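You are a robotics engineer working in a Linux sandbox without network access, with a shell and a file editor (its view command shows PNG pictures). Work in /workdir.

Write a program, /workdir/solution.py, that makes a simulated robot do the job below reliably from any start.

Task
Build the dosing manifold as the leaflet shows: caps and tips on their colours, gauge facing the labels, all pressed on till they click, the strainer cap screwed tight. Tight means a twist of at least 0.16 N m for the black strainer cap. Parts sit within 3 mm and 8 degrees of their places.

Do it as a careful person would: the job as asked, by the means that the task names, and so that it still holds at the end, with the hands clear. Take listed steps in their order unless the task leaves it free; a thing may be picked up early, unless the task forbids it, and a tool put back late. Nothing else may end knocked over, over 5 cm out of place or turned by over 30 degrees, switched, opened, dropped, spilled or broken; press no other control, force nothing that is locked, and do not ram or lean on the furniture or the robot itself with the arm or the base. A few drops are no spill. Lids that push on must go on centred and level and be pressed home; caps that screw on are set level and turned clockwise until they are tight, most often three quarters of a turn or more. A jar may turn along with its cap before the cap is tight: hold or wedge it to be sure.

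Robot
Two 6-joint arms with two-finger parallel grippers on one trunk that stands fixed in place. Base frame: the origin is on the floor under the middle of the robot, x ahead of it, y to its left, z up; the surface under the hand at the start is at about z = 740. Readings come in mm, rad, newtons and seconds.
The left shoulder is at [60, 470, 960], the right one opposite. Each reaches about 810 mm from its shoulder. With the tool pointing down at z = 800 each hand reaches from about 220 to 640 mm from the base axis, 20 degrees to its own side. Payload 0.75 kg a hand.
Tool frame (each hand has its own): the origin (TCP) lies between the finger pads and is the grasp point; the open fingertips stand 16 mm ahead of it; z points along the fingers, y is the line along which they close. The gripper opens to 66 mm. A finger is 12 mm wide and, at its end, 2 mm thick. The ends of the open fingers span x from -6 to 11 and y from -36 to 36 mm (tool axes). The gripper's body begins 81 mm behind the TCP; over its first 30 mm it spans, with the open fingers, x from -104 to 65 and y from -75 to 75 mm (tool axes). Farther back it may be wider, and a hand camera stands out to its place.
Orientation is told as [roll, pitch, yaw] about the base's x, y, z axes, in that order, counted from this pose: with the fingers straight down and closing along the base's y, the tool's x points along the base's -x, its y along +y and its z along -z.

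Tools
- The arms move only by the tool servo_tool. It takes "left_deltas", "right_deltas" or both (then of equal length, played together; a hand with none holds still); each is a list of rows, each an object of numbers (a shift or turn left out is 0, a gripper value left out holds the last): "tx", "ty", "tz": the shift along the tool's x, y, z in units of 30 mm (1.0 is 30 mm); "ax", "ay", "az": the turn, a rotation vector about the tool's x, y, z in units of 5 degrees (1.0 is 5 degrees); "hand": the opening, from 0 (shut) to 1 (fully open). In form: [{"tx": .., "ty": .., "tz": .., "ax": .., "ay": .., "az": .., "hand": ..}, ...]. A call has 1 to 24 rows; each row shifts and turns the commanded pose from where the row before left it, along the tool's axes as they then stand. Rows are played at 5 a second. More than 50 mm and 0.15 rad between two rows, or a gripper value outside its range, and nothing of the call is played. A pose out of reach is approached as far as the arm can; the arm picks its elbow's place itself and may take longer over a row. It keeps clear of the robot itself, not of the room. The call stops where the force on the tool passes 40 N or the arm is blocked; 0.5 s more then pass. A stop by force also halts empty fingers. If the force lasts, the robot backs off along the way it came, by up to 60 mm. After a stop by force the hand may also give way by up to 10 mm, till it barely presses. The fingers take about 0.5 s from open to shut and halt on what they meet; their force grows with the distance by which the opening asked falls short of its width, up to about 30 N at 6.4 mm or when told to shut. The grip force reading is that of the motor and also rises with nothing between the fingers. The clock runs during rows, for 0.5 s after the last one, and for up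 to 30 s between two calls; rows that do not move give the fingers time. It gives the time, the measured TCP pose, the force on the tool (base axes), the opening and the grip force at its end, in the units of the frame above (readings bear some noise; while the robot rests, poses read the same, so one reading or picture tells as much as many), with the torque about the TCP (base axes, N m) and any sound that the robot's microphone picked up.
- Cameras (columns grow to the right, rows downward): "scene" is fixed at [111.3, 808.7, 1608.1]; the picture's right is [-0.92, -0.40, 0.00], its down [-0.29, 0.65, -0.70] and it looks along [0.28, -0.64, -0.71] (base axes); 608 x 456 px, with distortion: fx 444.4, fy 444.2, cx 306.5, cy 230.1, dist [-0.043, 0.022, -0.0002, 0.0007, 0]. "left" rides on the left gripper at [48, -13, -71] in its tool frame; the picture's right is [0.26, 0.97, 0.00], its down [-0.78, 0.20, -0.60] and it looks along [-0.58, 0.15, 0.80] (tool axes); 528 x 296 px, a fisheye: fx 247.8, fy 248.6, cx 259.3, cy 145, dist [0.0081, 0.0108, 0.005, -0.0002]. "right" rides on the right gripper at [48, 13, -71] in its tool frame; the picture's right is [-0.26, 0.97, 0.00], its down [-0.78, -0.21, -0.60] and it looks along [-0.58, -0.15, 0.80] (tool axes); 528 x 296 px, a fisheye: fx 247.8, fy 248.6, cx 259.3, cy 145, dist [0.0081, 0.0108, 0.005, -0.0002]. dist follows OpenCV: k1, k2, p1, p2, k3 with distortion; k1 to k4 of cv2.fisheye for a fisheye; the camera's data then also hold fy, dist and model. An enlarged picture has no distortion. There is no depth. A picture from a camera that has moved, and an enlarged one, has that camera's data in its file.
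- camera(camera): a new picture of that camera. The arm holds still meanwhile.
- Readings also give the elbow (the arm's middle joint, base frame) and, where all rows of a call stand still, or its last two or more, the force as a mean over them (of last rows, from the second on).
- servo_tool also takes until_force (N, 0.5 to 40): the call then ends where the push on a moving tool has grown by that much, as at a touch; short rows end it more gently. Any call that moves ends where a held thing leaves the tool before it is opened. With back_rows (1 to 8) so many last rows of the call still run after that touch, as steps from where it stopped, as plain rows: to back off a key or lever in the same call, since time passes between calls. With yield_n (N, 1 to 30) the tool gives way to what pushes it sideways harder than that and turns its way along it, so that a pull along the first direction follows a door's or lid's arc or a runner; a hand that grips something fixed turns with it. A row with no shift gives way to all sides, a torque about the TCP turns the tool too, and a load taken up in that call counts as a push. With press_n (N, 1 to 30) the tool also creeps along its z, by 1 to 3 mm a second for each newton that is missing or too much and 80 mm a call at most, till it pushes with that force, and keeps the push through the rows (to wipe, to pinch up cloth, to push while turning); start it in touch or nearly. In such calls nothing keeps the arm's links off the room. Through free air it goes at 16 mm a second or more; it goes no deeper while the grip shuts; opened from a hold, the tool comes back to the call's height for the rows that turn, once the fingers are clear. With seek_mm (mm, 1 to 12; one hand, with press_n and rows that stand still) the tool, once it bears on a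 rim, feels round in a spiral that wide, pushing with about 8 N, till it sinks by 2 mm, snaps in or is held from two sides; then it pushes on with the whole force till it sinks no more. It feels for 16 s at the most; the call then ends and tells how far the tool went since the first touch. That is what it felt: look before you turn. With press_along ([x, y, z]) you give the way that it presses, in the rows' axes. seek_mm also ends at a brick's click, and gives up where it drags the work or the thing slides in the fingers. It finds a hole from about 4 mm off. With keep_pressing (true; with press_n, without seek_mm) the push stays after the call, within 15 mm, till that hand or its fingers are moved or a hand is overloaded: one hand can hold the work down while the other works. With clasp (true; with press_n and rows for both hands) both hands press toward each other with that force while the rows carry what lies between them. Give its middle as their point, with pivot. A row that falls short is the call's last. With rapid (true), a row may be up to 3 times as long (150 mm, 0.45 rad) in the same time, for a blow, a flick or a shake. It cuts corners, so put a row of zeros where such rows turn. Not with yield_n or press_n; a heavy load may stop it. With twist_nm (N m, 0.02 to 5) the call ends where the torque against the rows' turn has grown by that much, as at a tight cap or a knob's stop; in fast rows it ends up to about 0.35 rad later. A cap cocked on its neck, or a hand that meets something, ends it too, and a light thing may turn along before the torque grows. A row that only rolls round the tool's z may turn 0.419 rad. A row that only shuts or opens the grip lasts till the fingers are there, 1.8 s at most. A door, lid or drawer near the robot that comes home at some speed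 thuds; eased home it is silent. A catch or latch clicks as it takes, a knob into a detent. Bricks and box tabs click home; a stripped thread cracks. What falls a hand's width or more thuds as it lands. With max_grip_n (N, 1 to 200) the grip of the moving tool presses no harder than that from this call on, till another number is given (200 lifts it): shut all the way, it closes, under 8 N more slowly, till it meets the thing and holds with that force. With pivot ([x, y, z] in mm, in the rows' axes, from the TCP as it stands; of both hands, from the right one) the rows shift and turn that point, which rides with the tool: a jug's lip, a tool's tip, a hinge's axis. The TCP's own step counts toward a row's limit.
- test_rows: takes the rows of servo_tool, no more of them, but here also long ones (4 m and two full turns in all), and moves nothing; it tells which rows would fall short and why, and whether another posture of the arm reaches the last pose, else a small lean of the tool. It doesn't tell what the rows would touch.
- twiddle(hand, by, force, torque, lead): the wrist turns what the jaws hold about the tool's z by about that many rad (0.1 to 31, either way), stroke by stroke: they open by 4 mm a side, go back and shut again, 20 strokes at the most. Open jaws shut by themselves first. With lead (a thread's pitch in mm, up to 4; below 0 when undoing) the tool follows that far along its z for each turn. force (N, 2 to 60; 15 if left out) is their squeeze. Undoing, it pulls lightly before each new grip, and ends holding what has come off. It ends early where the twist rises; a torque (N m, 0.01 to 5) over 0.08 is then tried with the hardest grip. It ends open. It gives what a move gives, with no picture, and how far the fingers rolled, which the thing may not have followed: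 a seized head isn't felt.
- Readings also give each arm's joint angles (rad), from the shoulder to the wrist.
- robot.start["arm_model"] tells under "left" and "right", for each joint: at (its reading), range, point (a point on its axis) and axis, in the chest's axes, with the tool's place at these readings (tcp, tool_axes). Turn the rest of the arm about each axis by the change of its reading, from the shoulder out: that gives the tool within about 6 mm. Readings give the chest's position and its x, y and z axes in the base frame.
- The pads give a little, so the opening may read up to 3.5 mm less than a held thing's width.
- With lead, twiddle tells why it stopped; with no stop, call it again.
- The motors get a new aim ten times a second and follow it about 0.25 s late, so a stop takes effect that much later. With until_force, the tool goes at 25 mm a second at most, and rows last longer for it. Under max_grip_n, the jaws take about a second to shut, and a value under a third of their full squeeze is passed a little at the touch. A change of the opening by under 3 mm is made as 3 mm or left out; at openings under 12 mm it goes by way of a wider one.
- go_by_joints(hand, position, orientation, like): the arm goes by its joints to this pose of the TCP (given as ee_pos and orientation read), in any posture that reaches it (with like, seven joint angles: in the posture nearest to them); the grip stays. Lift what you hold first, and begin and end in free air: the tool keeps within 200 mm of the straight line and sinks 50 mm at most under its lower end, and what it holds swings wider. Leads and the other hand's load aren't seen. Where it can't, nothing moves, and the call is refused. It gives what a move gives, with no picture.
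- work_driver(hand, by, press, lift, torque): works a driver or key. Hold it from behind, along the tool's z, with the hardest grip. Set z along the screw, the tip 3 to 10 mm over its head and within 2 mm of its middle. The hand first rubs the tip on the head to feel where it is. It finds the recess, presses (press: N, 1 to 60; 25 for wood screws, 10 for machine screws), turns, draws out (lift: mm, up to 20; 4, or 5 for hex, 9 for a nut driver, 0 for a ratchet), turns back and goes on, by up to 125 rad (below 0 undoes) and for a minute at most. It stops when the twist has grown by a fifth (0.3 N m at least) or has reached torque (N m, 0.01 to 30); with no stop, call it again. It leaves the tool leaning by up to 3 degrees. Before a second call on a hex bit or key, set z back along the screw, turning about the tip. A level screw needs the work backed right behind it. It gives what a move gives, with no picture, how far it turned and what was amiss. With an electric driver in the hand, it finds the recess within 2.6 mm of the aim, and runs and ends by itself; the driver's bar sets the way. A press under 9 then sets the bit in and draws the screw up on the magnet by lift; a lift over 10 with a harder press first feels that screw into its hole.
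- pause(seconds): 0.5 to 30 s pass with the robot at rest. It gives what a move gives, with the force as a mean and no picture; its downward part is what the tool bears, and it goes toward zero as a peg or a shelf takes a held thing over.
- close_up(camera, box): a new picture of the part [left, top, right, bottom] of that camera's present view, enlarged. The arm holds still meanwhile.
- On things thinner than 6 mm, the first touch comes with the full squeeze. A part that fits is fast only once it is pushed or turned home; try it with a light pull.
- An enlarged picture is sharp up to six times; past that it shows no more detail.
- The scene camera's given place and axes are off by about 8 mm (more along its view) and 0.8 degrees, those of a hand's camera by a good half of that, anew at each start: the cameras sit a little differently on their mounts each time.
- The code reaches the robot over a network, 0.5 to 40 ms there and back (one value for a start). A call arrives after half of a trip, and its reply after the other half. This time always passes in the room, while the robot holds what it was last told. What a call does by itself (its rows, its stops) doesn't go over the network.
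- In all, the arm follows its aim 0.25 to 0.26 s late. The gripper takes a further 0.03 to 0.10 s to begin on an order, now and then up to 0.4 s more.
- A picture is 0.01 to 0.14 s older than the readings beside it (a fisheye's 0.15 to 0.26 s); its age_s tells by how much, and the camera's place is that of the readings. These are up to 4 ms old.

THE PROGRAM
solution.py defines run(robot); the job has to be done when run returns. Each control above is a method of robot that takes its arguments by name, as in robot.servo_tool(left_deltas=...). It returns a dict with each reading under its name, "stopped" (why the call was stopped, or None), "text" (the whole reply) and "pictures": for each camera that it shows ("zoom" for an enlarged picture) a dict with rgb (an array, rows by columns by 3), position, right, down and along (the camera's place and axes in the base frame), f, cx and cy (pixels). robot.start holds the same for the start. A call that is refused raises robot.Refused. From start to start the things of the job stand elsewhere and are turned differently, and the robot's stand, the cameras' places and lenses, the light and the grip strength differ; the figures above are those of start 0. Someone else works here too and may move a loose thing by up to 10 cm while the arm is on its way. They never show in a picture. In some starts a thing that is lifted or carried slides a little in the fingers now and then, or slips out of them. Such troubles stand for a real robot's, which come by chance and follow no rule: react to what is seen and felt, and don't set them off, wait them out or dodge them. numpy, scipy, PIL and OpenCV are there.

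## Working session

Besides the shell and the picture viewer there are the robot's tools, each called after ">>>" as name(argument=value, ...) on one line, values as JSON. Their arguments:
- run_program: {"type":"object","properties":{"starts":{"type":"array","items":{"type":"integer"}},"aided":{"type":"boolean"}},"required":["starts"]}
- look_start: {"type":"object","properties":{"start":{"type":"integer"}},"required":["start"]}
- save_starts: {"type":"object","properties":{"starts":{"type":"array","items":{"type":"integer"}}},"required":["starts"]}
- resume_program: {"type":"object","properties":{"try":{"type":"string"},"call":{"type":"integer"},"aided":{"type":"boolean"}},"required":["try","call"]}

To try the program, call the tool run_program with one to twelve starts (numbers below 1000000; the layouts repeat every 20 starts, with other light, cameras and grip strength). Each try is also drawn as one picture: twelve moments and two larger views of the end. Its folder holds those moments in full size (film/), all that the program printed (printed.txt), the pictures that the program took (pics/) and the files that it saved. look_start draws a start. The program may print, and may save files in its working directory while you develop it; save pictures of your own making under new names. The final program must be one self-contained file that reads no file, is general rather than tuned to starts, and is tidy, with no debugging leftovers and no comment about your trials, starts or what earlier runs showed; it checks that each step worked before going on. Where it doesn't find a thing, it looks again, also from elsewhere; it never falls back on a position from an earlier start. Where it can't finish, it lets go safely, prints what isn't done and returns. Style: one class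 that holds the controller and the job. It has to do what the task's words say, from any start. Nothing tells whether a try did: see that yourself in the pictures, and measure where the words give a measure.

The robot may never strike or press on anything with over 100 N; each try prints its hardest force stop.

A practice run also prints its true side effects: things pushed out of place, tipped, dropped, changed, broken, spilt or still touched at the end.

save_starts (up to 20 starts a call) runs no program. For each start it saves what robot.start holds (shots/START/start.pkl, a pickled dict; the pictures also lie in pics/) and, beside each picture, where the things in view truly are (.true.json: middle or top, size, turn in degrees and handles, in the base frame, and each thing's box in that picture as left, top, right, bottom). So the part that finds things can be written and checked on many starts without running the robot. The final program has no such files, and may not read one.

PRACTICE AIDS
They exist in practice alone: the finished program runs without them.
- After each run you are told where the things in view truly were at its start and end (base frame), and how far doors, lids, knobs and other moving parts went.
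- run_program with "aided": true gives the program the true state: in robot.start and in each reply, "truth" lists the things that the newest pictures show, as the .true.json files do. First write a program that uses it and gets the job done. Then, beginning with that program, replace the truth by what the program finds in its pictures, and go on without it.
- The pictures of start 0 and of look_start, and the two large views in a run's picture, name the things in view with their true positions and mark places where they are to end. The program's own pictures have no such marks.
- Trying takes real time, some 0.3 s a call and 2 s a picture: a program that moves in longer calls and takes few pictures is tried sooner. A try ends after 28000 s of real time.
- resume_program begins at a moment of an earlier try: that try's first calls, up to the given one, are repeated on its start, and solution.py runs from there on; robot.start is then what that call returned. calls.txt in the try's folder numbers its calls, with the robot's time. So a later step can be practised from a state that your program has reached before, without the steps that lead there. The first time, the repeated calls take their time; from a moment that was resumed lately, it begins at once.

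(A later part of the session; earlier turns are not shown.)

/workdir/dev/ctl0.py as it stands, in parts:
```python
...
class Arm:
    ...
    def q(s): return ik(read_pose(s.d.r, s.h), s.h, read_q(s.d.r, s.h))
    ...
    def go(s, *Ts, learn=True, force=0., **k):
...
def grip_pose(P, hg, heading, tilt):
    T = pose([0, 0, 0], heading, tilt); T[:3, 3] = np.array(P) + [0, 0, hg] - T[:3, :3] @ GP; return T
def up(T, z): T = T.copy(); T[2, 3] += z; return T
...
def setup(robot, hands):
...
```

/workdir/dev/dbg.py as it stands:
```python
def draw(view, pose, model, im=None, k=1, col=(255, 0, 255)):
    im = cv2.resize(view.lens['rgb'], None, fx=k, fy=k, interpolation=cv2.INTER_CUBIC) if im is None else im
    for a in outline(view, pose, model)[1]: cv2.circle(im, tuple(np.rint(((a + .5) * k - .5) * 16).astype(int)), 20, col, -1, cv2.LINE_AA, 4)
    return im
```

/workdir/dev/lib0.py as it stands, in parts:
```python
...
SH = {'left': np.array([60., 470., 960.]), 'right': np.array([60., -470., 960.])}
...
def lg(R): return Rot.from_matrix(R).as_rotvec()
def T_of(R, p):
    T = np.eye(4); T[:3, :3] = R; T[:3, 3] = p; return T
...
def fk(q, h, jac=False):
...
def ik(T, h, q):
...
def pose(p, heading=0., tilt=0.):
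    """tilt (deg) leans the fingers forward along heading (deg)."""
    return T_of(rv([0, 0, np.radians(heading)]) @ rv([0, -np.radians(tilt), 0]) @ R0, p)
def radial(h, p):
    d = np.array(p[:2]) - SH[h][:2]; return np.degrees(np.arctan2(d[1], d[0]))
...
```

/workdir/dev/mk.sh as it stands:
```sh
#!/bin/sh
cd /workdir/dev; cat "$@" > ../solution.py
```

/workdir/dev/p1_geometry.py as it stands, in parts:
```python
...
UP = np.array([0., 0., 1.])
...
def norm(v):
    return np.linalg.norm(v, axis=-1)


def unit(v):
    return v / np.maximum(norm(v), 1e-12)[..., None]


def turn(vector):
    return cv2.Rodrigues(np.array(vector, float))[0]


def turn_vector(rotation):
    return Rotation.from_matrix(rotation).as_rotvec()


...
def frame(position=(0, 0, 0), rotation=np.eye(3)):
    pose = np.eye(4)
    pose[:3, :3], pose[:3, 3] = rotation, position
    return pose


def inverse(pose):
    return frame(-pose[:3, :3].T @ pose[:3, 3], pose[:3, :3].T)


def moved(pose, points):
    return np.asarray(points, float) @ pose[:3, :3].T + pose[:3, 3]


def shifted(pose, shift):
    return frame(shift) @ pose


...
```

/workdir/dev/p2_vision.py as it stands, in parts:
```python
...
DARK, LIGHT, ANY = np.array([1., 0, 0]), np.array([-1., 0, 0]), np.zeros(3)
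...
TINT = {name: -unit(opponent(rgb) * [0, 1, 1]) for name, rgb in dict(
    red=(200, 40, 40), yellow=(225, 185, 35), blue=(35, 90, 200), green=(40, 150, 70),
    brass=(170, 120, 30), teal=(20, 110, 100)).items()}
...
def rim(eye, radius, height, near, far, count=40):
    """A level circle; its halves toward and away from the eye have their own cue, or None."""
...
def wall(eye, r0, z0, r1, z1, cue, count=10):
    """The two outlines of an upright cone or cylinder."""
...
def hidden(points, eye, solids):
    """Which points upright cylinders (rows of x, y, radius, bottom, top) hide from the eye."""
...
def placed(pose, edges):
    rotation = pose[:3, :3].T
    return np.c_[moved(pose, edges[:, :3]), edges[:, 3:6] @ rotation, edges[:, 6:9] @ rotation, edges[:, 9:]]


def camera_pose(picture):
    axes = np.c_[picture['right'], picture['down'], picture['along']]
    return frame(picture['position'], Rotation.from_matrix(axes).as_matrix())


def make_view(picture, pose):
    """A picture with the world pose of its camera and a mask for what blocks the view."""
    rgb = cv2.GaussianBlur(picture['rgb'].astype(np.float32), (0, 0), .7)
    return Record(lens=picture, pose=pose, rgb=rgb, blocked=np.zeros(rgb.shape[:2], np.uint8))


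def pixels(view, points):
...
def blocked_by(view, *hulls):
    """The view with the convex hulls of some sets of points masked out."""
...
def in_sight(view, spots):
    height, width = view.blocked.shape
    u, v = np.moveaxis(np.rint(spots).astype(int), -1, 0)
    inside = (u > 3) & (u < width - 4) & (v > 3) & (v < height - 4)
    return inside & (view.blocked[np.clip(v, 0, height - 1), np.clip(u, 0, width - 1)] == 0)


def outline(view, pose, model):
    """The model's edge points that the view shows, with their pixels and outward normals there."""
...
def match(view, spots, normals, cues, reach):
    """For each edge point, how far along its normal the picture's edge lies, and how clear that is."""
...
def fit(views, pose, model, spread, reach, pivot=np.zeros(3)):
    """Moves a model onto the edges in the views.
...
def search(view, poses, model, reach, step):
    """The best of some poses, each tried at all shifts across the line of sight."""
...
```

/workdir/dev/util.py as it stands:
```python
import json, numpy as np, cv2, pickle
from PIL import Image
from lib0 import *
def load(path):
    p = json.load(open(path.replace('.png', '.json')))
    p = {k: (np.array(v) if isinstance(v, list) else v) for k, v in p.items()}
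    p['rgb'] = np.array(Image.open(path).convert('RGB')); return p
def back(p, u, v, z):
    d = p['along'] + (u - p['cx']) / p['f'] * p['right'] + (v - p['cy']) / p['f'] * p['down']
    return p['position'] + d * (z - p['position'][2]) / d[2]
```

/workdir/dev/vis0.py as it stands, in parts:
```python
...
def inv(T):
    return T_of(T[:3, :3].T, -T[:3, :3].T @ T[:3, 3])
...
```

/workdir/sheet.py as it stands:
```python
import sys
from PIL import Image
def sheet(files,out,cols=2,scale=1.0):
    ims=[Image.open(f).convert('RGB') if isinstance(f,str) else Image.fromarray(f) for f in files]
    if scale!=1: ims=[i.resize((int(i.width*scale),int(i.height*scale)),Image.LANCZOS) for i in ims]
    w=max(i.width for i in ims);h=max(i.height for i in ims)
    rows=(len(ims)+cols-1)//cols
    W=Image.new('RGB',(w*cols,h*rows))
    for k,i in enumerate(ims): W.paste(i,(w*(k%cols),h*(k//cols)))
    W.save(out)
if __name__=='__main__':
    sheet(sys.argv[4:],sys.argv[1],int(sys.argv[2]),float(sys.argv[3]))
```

View /tmp/a.png

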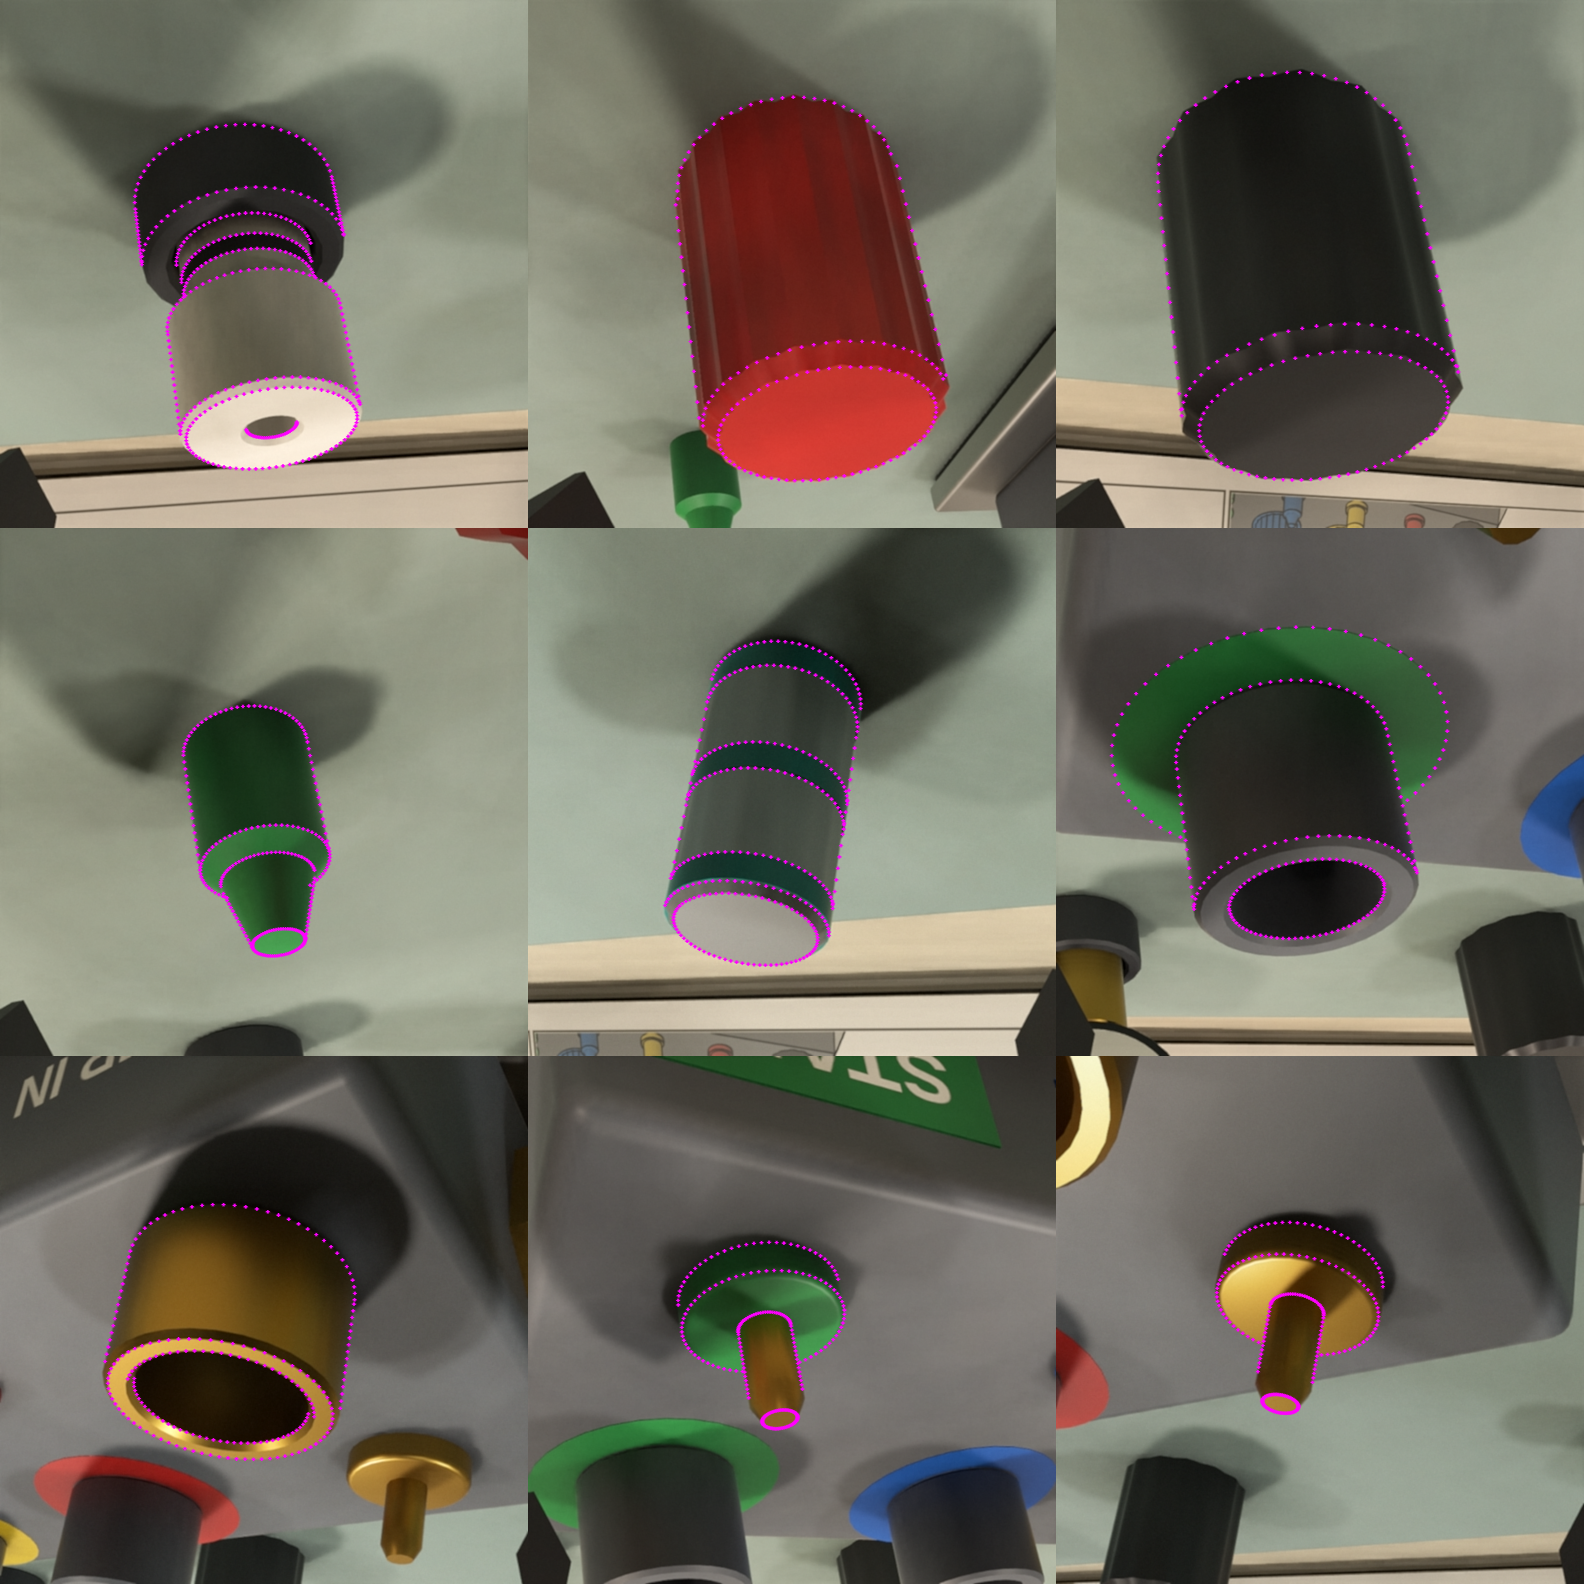

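```bash
cd /workdir/dev; cat > dims2.py <<'E'
import sys, pickle; sys.path.insert(0, '..')
from sheet import sheet
from util import load
for f in ('p1_geometry.py', 'p2_vision.py', 'dbg.py'): exec(open(f).read())
np.set_printoptions(linewidth=220, suppress=True, precision=2)
out = pickle.load(open('../runs/013_start3/out.pkl', 'rb'))
A = ANY
def fingers(tool, w):
    return [moved(tool, np.array([[0, 0, 16], [9.8, 0, 16], [9.7, 2, 16], [-22, 6, -45], [19, 6, -45], [22, 28, -45], [-22, 28, -45]]) * [1, s, 1] + [0, s * w / 2, 0]) for s in (-1, 1)]
def manifold(g):
    g = Record(**g)
    def f(eye, vis=None):
        E = []; S = []
        def add(x, y, rims, walls, solids):
            e = eye - [x, y, 0]; E.append(placed(frame([x, y, 0]), np.vstack([rim(e, *r) for r in rims] + [wall(e, *w) for w in walls]))); S.extend([x, y, *s] for s in solids)
        for c, y in zip(('red', 'yellow', 'blue', 'green'), (56, 0, -56, -112)):
            h = TINT[c]
            add(g.xs, y, [(g.R, g.zr, h, h), (g.r, g.zr, -h, None), (g.r, g.z1, LIGHT, None), (g.rb, g.zb, DARK, DARK)], [(g.r, 1, g.r, 18, DARK - h)], [(g.r - .1, 0, g.zb - .3)])
            add(-23, y, [(g.br, g.bz0, h, None), (g.br, g.bz1, LIGHT, h), (g.rp, g.bz2, DARK, None), (g.rt, g.bH, LIGHT, A)], [(g.rp, 5, g.rp, 13, A, 5)], [(g.br - .1, 0, g.bz1 - .1), (g.rp - .1, 0, 14)])
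        h = TINT['brass']
        add(g.xp, g.yp, [(g.pr, 0, h, None), (g.prt, g.pH, LIGHT, A), (g.prb, g.pzb, None, DARK), (g.prc, g.pH, DARK, None)], [(g.pr, 0, g.pr, 14, h)], [(g.pr - .1, 0, g.pzb - .2)])
        add(g.xg, g.yg, [(g.gr, g.gz0, h, None), (g.gr, g.gz1, LIGHT, h), (g.rp, g.bz2, DARK, None), (g.rt, g.gH, LIGHT, A)], [(g.rp, 5, g.rp, 13, A, 5)], [(g.gr - .1, 0, g.gz1 - .1), (g.rp - .1, 0, 14)])
        E = np.vstack(E); m = ~hidden(E[:, :3], eye, S)
        return E[m] if vis is None else (E, m)
    return f
def gauge(g):
    g = Record(**g)
    def f(eye, vis=None):
        D = frame([0, 0, g.zc], turn([0, -np.pi / 2, 0])); e = moved(inverse(D), eye)
        E1 = np.vstack([rim(e, g.rd, g.xd, LIGHT, LIGHT, 48), rim(e, g.R, g.x1, None, DARK, 48), rim(e, g.R, -g.x2, DARK, None, 48), wall(e, g.R, -8, g.R, 8, DARK)])
        E2 = np.vstack([wall(eye, g.rs, 16, g.rs, 26, TINT['brass']), rim(eye, g.hr, 0, DARK, None), rim(eye, g.hr, g.hz, LIGHT, None), wall(eye, g.hr, 0, g.hr, g.hz, DARK)])
        m = np.r_[~hidden(E1[:, :3], e, [[0, 0, g.R - .1, -g.x2, g.x1 - .2]]), ~hidden(moved(inverse(D), E2[:, :3]), e, [[0, 0, g.R, -9, 9]])]; E = np.vstack([placed(D, E1), E2])
        return E[m] if vis is None else (E, m)
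    return f
def insert(g):
    g = Record(**g)
    def f(eye, vis=None):
        E = np.vstack([rim(eye, *r, 72) for r in [(10.5, g.z1, A, None), (10.5, 32.3, LIGHT, None), (9.95, 33, LIGHT, A), (2.97, 32.3, None, DARK), (g.ro, g.z0, A, None), (g.ro, g.o1, DARK, None), (g.ro, g.o2, LIGHT, None), (g.ro, g.o3, DARK, None), (g.ro, g.o4, LIGHT, None)]] + [wall(eye, g.rs, 1, g.rs, 17, A, 16)])
        m = ~hidden(E[:, :3], eye, [[0, 0, 10.5, g.z1, 32.2], [0, 0, 7.8, 1, 18]])
        return E[m] if vis is None else (E, m)
    return f
def bundle(M, g, V, fixed, tilt=.005):
    g0 = dict(g); keys = list(g)
    for sig in (5, 4, 3, 3, 2, 2, 1.5, 1.5, 1.2):
        N = len(keys) + 6 * len(V); H = np.eye(N) * 1e-3; b = np.zeros(N)
        for k, key in enumerate(keys): s = .001 if key in fixed else 1.; H[k, k] += 1 / s**2; b[k] += (g0[key] - g[key]) / s**2
        for i, (vs, T) in enumerate(V):
            c = len(keys) + 6 * i
            for v in vs:
                eye = moved(inverse(T), v.pose[:3, 3]); E, m = M(g)(eye, 1); m &= in_sight(v, pixels(v, moved(T, E[:, :3])))
                _, u, n = outline(v, T, lambda e: E[m]); off, w = match(v, u, n, E[m, 9:], sig); J = np.zeros((m.sum(), N))
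                for k, key in enumerate(keys):
                    g2 = dict(g); g2[key] += 1e-5; E2, _ = M(g2)(eye, 1); J[:, k] = ((pixels(v, moved(T, E2[m, :3])) - u) * n).sum(1) / 1e-5
                X = moved(T, E[m, :3]); Jx = np.stack([((pixels(v, X + .01 * T[:3, k]) - u) * n).sum(1) / .01 for k in range(3)], 1)
                J[:, c:c + 6] = np.c_[Jx, np.cross(E[m, :3], Jx)]
                s = max(.5, sig / 2); W = w / (1 + (off / s) ** 2) / s**2; H += J.T @ (J * W[:, None]); b += J.T @ (W * off)
            H[c + 3:c + 6, c + 3:c + 6] += np.eye(3) / tilt**2
        dx = np.linalg.solve(H, b)
        for k, key in enumerate(keys): g[key] += dx[k]
        for i, e in enumerate(V): d = dx[len(keys) + 6 * i:][:6]; e[1] = e[1] @ frame(d[:3], turn(d[3:]))
    print({k: round(float(x), 2) for k, x in g.items()}); print('   ', [(T[:3, 3].round(1).tolist(), np.degrees(turn_vector(T[:3, :3])).round(1).tolist()) for v, T in V])
ims = []
g = dict(xs=23, R=19.5, zr=.3, r=12.45, z1=19.3, rb=8.6, zb=19.4, br=9.4, bz0=0.1, bz1=3.7, rp=3, bz2=4.1, rt=2, bH=16, xp=-23, yp=112, pr=12.6, prt=11.95, pH=15, prb=9.33, pzb=14.3, prc=10, xg=23, yg=112, gr=9.1, gz0=.1, gz1=3.8, gH=16); V = []
for o in out:
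    if o[0] in ('socket', 'barb', 'port', 'stem'):
        vs = [blocked_by(make_view(*x), *fingers(o[5] @ inverse(o[7]), 66)) for x in ((o[4], o[5]), o[6])]; m = manifold(g)
        T = search(vs[0], [frame([490, -65, 790])], m, 10, 1.); T, q, n = fit(vs, T, m, [5, 5, 5, .02, .02, .02], 1.5, moved(inverse(T), o[2])); V.append([vs, T]); print(q, n)
bundle(manifold, g, V, ['xs'], .05); ims += [draw(V[k][0][0], V[k][1], manifold(g)) for k in (2, 4)]
g = dict(zc=48, rd=18, xd=9.3, R=20, x1=9, x2=9, rs=7.5, hr=12, hz=14); V = []
for o in out:
    if o[0] == 'gauge':
        vs = [blocked_by(make_view(*x), *fingers(o[5] @ inverse(o[7]), 66)) for x in ((o[4], o[5]), o[6])]; m = gauge(g)
        T = search(vs[0], [frame(o[2])], m, 10, 1.); T, q, n = fit(vs, T, m, [5, 5, 5, .02, .02, .1], 1.5, 40 * UP); V.append([vs, T]); print(q, n)
bundle(gauge, g, V, ['zc', 'R'], .05); ims += [draw(V[k][0][1], V[k][1], gauge(g)) for k in (0, 1)]
g = dict(z1=18.2, ro=8.15, z0=0.5, o1=3.8, o2=5.8, o3=11.5, o4=13.6, rs=8.05); V = []
for n in (17, 20, 22):
    p = load('../runs/010_start0/pics/%03d_zoom.png' % n); v = make_view(p, camera_pose(p)); m = insert(g)
    ray = unit(v.pose[:3, :3] @ [(262 - p['cx']) / p['f'], (255 - p['cy']) / p['f'], 1]); T = frame(v.pose[:3, 3] + 98 * ray - 18 * UP)
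    T = search(v, [shifted(T, k * ray) for k in range(-12, 13, 3)], m, 10, .7); T, q, k = fit([v], T, m, [5, 5, 5, .05, .05, 1e-4], 1., 18 * UP); V.append([[v], T]); print(q, k)
bundle(insert, g, V, [], .05); ims += [cv2.resize(draw(V[k][0][0], V[k][1], insert(g), k=3)[500:1028, 520:1048], (528, 528)) for k in (0, 1)]
sheet(ims, '/tmp/a.png', 3, 1)
E
python3 dims2.py
```

```text
0.940378603788749 640
0.8359534065945434 602
0.9373026006522505 1048
0.8794958371183298 780
0.7859641446125774 969
0.7611002315303798 824
0.8377741465418095 565
0.7143249694914039 481
{'xs': 23.0, 'R': 19.49, 'zr': -0.58, 'r': 12.37, 'z1': 18.57, 'rb': 8.55, 'zb': 18.78, 'br': 9.3, 'bz0': -0.87, 'bz1': 2.93, 'rp': 3.04, 'bz2': 3.37, 'rt': 1.97, 'bH': 15.32, 'xp': -22.95, 'yp': 111.96, 'pr': 12.95, 'prt': 12.29, 'pH': 15.37, 'prb': 9.61, 'pzb': 14.62, 'prc': 10.27, 'xg': 23.01, 'yg': 111.99, 'gr': 9.18, 'gz0': -0.95, 'gz1': 3.02, 'gH': 15.35}
    [([497.0, -67.1, 788.6], [-0.4, -0.8, -1.8]), ([497.2, -67.1, 788.7], [-0.6, -0.8, -1.9]), ([497.1, -68.4, 789.2], [-0.5, -0.7, -1.9]), ([497.0, -68.4, 789.1], [-0.5, -0.8, -2.0]), ([486.7, -68.2, 790.4], [-0.0, 0.0, -0.7]), ([485.9, -68.5, 790.6], [-0.2, 0.1, -0.9]), ([486.9, -67.4, 790.2], [-0.0, -0.0, -0.6]), ([486.6, -67.6, 790.1], [-0.1, 0.1, -0.7])]
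0.7987539078075212 287
0.7284309893347032 358
{'zc': 48.0, 'rd': 17.68, 'xd': 8.21, 'R': 20.0, 'x1': 7.26, 'x2': 10.32, 'rs': 7.14, 'hr': 11.73, 'hz': 16.68}
    [([628.1, -185.2, 748.3], [1.5, -0.6, -1.4]), ([627.9, -185.8, 748.4], [1.3, -0.6, -1.5])]
0.8188723371107872 367
0.8097592599556914 364
0.8563553555453521 368
{'z1': 15.94, 'ro': 8.13, 'z0': 0.93, 'o1': 4.51, 'o2': 6.56, 'o3': 11.65, 'o4': 13.68, 'rs': 8.04}
    [([612.8, -269.0, 813.3], [1.4, -5.7, 0.0]), ([518.4, -168.0, 852.1], [4.2, -6.3, -0.0]), ([510.7, -179.3, 837.2], [3.2, -5.6, -0.0])]
```

View /tmp/a.png

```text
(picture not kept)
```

```bash
cd /workdir/dev; sed -i 's/rs=7.5, hr=12, hz=14/rs=7.5, hr=13.6, hz=14/' dims2.py; sed -i 's/^bundle(manifold.*$//' dims2.py; python3 dims2.py | sed -n 9,12p; python3 - <<'E'
from lib0 import *
from vis0 import inv
import json
np.set_printoptions(linewidth=220, suppress=True, precision=1)
print([np.round(json.load(open(f'../shots/{k}/pics/000_scene.json'))['position']).astype(int).tolist() for k in range(20)])
res=pickle.load(open('err.pkl','rb'))
for run in sorted({r[0] for r in res}):
  for h in SH:
    L=[r for r in res if r[0]==run and r[1]==h]; E={k:[] for k in 'GqB'}
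    for a in L:
      for b in L:
        if a is b: continue
        Ra,Rb=fk(a[2],h),fk(b[2],h)
        P={'G':Rb@inv(Ra)@a[3],'q':fk(b[2]+ik(a[3],h,a[2])-a[2],h),'B':T_of(Rb[:3,:3]@Ra[:3,:3].T@a[3][:3,:3],Rb[:3,3]+a[3][:3,3]-Ra[:3,3])}
        for k in P: E[k].append([np.linalg.norm(P[k][:3,3]-b[3][:3,3]),np.degrees(np.linalg.norm(lg(P[k][:3,:3]@b[3][:3,:3].T)))])
    print(run,h,{k:(np.median(v,0).round(1).tolist(),np.max(v,0).round(1).tolist()) for k,v in E.items()})
E
```

```text
0.8190372885523977 286
0.7303805467173539 362
{'zc': 48.0, 'rd': 17.67, 'xd': 9.56, 'R': 20.0, 'x1': 8.62, 'x2': 8.95, 'rs': 8.51, 'hr': 13.47, 'hz': 10.74}
    [([629.5, -186.6, 748.3], [-0.2, -0.6, -1.4]), ([629.3, -187.2, 748.4], [-0.4, -0.6, -1.5])]Traceback (most recent call last):
  File "<stdin>", line 2, in <module>
  File "/workdir/dev/vis0.py", line 4, in <module>
    LAB = np.array([[1, 1, 1] / np.sqrt(3), [1, -1, 0] / np.sqrt(2), [1, 1, -2] / np.sqrt(6)])
          ^^
NameError: name 'np' is not defined
```

```bash
cd /workdir/dev; cat > e9.py <<'E'
def run(robot):
    d, A = setup(robot, ['right']); a = A['right']; h = 'right'; out = []
    P = [400, -120, 750]; T = grip_pose(P, 0, radial(h, P), 30); T[:3, 3] = np.array(P) - T[:3, :3] @ [9.8, 0, 16]
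    a.go(up(T, 100), up(T, 20), hand=0); a.go(up(T, -3), step=5); q0 = a.q(); qc = ik(d.cmd[h], h, q0); J = fk(q0, h, True)[1]; rng = np.random.default_rng(0)
    for i in range(40):
        F = rng.uniform(8, 24); dq = -F * J[2] / 1000 / np.array([43, 265, 227, 10, 37, 10.4]) + rng.normal(0, 1, 6) * [.012, .006, .006, .03, .012, .05]
        d.go(h, fk(qc + dq, h), step=8, wait=5); out.append((qc + dq, a.q(), d.r[h + '_contact_force'], d.r[h + '_ft_torque']))
        if d.r['stopped']: break
    a.go(up(T, 60)); pickle.dump(out, open('out.pkl', 'wb'))
E
./mk.sh lib0.py vis0.py mod0.py ctl0.py e9.py
```

```text
(no output)
```

>>> run_program(starts=[3])

```text
start 3: the program ran to its end; ended at 93 s after 49 calls; force stops 0; side effects: none; picture: runs/014_start3/film.png
truly, at the start (base frame, mm): white venturi insert middle [615.0, 205.0, 766.0], turned -90.0 degrees; white venturi insert middle [615.0, 140.0, 766.0], turned -90.0 degrees; white venturi insert middle [615.0, -270.0, 766.0], turned -90.0 degrees; white venturi insert middle [615.0, -335.0, 766.0], turned -90.0 degrees; steel mesh strainer middle [625.0, 60.0, 766.0], turned -90.0 degrees; red valve cap middle [450.0, -275.0, 770.0], turned -90.0 degrees; red metering tip middle [525.0, 220.0, 763.0], turned -90.0 degrees; yellow valve cap middle [450.0, 145.0, 770.0], turned -90.0 degrees; yellow metering tip middle [525.0, -350.0, 763.0], turned -90.0 degrees; blue valve cap middle [450.0, -350.0, 770.0], turned -90.0 degrees; blue metering tip middle [525.0, 150.0, 763.0], turned -90.0 degrees; green valve cap middle [450.0, 220.0, 770.0], turned -90.0 degrees; green metering tip middle [525.0, -280.0, 763.0], turned -90.0 degrees; black strainer cap middle [625.0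, -65.0, 769.0], turned -90.0 degrees; pressure gauge middle [625.0, -185.0, 784.0], turned -90.0 degrees; manifold block middle [490.0, -62.0, 780.0], turned -90.0 degrees
truly, at the end (base frame, mm): white venturi insert middle [615.0, 205.0, 766.0], turned -90.0 degrees; white venturi insert middle [615.0, 140.0, 766.0], turned -90.0 degrees; white venturi insert middle [615.0, -270.0, 766.0], turned -90.0 degrees; white venturi insert middle [615.0, -335.0, 766.0], turned -90.0 degrees; steel mesh strainer middle [625.0, 60.0, 766.0], turned -90.0 degrees; red valve cap middle [450.0, -275.0, 770.0], turned -90.0 degrees; red metering tip middle [525.0, 220.0, 763.0], turned -90.0 degrees; yellow valve cap middle [450.0, 145.0, 770.0], turned -90.0 degrees; yellow metering tip middle [525.0, -350.0, 763.0], turned -90.0 degrees; blue valve cap middle [450.0, -350.0, 770.0], turned -90.0 degrees; blue metering tip middle [525.0, 150.0, 763.0], turned -90.0 degrees; green valve cap middle [450.0, 220.0, 770.0], turned -90.0 degrees; green metering tip middle [525.0, -280.0, 763.0], turned -90.0 degrees; black strainer cap middle [625.0, -65.0, 769.0], turned -90.0 degrees; pressure gauge middle [625.0, -185.0, 784.0], turned -90.0 degrees; manifold block middle [490.0, -62.0, 780.0], turned -90.0 degrees
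right mount 0.9895833333333334 [ 51.83  13.88 -74.02] 336.9
  go err [ -3.9  -3.5 -13.5] F [-10.1, -7.7, -0.8] w 66.0 
  manifold q 0.95 shift [-1.   5.4  0.1]
  go err [-2.3  1.3 -5. ] F [0.6, 1.0, 4.3] w 0.0 
  go err [-1.3 -1.  -0.8] F [-5.0, -3.9, 11.9] w 0.0 
  go err [ 3.  -1.9  0.7] F [0.1, 0.0, -8.7] w 0.0
```

```bash
cd /workdir/dev; python3 - <<'E'
from lib0 import *
import glob
np.set_printoptions(linewidth=220, suppress=True, precision=2)
out=pickle.load(open(sorted(glob.glob('../runs/*'))[-1]+'/out.pkl','rb')); h='right'
lag=np.array([o[0]-o[1] for o in out]); tau=[]
for qc,q,F,M in out:
    J=fk(q,h,True)[1].copy(); J[:3]/=1000; tau.append(J.T@np.r_[F,M])
tau=np.array(tau); print(len(out))
for j in range(6):
    a=np.diff(lag[:,j]); b=np.diff(tau[:,j]); k=(b@b)/(a@b); print(j,'kp',-k,'corr',np.corrcoef(a,b)[0,1], 'offset',np.mean(lag[:,j]-tau[:,j]/k)*1e3)
print(np.array([np.r_[o[2],fk(o[1],h)[:3,3]] for o in out[:8]]))
E
```

```text
40
0 kp 83.97410254914139 corr -0.8060168577791985 offset -6.484317832362514
1 kp 272.20380265080934 corr -0.838088616260816 offset -10.952068083582065
2 kp 248.98244149046917 corr -0.8967725843029548 offset -6.402997581243732
3 kp -152.90846964907624 corr 0.060912785927547654 offset -0.10892228832647226
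4 kp 104.34734896343357 corr -0.7273832089620956 offset -4.888837631976067
5 kp 12.48650301129808 corr -0.5377667569531949 offset -2.519665732922138
[[   0.7    1.4   23.1  395.4 -129.1  757.5]
 [  -2.3   -2.4   21.2  395.  -128.7  757.5]
 [   0.     1.6   17.2  395.  -128.8  757.7]
 [  -3.9   -2.9   17.7  394.9 -128.3  757.3]
 [  -0.5   -0.1   14.8  395.1 -128.7  757.4]
 [  -2.2   -3.3   19.6  395.8 -129.2  757.4]
 [   1.1   -2.6   17.2  395.9 -129.4  757.5]
 [   4.5    0.4   20.8  395.4 -129.   757.4]]
```

```bash
cd /workdir/dev; python3 - <<'E'
from lib0 import *
import glob, json
np.set_printoptions(linewidth=220, suppress=True, precision=2)
out=pickle.load(open('../runs/014_start3/out.pkl','rb')); h='right'
lag=np.array([o[0]-o[1] for o in out]); tau=[]; C=np.array([o[0] for o in out])
for qc,q,F,M in out:
    J=fk(q,h,True)[1].copy(); J[:3]/=1000; tau.append(J.T@np.r_[F,M])
tau=np.array(tau); Z=np.diff(C,axis=0); P=Z@np.linalg.pinv(Z)
for j in range(6):
    a=P@np.diff(lag[:,j]); b=P@np.diff(tau[:,j]); print(j,'kp',-(a@b)/(a@a),'corr',np.corrcoef(a,b)[0,1],'sd lag',np.diff(lag[:,j]).std()*1e3,'sd tau',np.diff(tau[:,j]).std(), 'mean', lag[:,j].mean()*1e3, tau[:,j].mean())
def inv(T): return np.linalg.inv(T)
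np.set_printoptions(precision=1)
print([np.round(json.load(open(f'../shots/{k}/pics/000_scene.json'))['position']).astype(int).tolist() for k in range(20)])
res=pickle.load(open('err.pkl','rb'))
for run in sorted({r[0] for r in res}):
  for h in SH:
    L=[r for r in res if r[0]==run and r[1]==h]; E={k:[] for k in 'GqB'}
    for a in L:
      for b in L:
        if a is b: continue
        Ra,Rb=fk(a[2],h),fk(b[2],h)
        P={'G':Rb@inv(Ra)@a[3],'q':fk(b[2]+ik(a[3],h,a[2])-a[2],h),'B':T_of(Rb[:3,:3]@Ra[:3,:3].T@a[3][:3,:3],Rb[:3,3]+a[3][:3,3]-Ra[:3,3])}
        for k in P: E[k].append([np.linalg.norm(P[k][:3,3]-b[3][:3,3]),np.degrees(np.linalg.norm(lg(P[k][:3,:3]@b[3][:3,:3].T)))])
    print(run,h,{k:(np.median(v,0).round(1).tolist(),np.max(v,0).round(1).tolist()) for k,v in E.items()})
E
```

```text
0 kp 54.78400493550474 corr -0.9013935798495737 sd lag 14.30964789446042 sd tau 0.9688193621044423 mean -5.604067246258046 -0.07391825298647844
1 kp 193.1392847526036 corr -0.8976115280278789 sd lag 10.406794424781193 sd tau 2.3740753769097287 mean 24.1693610985992 -9.560186577920843
2 kp 199.20593512220728 corr -0.9469411645794645 sd lag 11.055099313950878 sd tau 2.466254504770638 mean 14.77183004783234 -5.272160281227203
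3 kp 11.027748505755856 corr -0.47027367402962234 sd lag 17.885345571633458 sd tau 0.17152634620274296 mean 0.6624617792998297 0.11795115729241741
4 kp 62.42184219498305 corr -0.8154684269897879 sd lag 15.297576634951005 sd tau 1.161690499709455 mean 11.025098228215628 -1.660577018585122
5 kp 12.113586246160473 corr -0.7773062339456411 sd lag 22.377079496533185 sd tau 0.1506375345538519 mean -2.338485530513935 -0.0022623071429576204
[[111, 809, 1608], [338, 642, 1345], [76, 496, 1900], [129, -1025, 1526], [92, 322, 1568], [227, 72, 1913], [-48, 632, 1662], [243, -737, 1381], [293, 563, 1448], [334, 632, 1372], [3, 594, 1719], [272, -642, 1504], [44, 577, 1846], [-37, 569, 1714], [15, 558, 1756], [313, 620, 1366], [256, 421, 1583], [-123, 902, 1888], [63, -653, 1955], [-52, 923, 1918]]
../runs/009_start3 left {'G': ([2.2, 0.6], [3.7, 1.4]), 'q': ([1.8, 0.3], [4.8, 0.7]), 'B': ([1.9, 0.6], [3.9, 1.4])}
../runs/009_start3 right {'G': ([3.0, 1.0], [6.5, 2.9]), 'q': ([1.2, 0.3], [2.9, 0.7]), 'B': ([3.4, 1.0], [8.7, 2.9])}
../runs/009_start6 left {'G': ([3.0, 1.0], [6.3, 1.8]), 'q': ([1.8, 0.4], [7.7, 1.2]), 'B': ([3.3, 1.0], [7.4, 1.8])}
../runs/009_start6 right {'G': ([2.1, 0.6], [4.9, 1.6]), 'q': ([2.1, 0.4], [5.5, 1.2]), 'B': ([2.3, 0.6], [5.2, 1.6])}
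```

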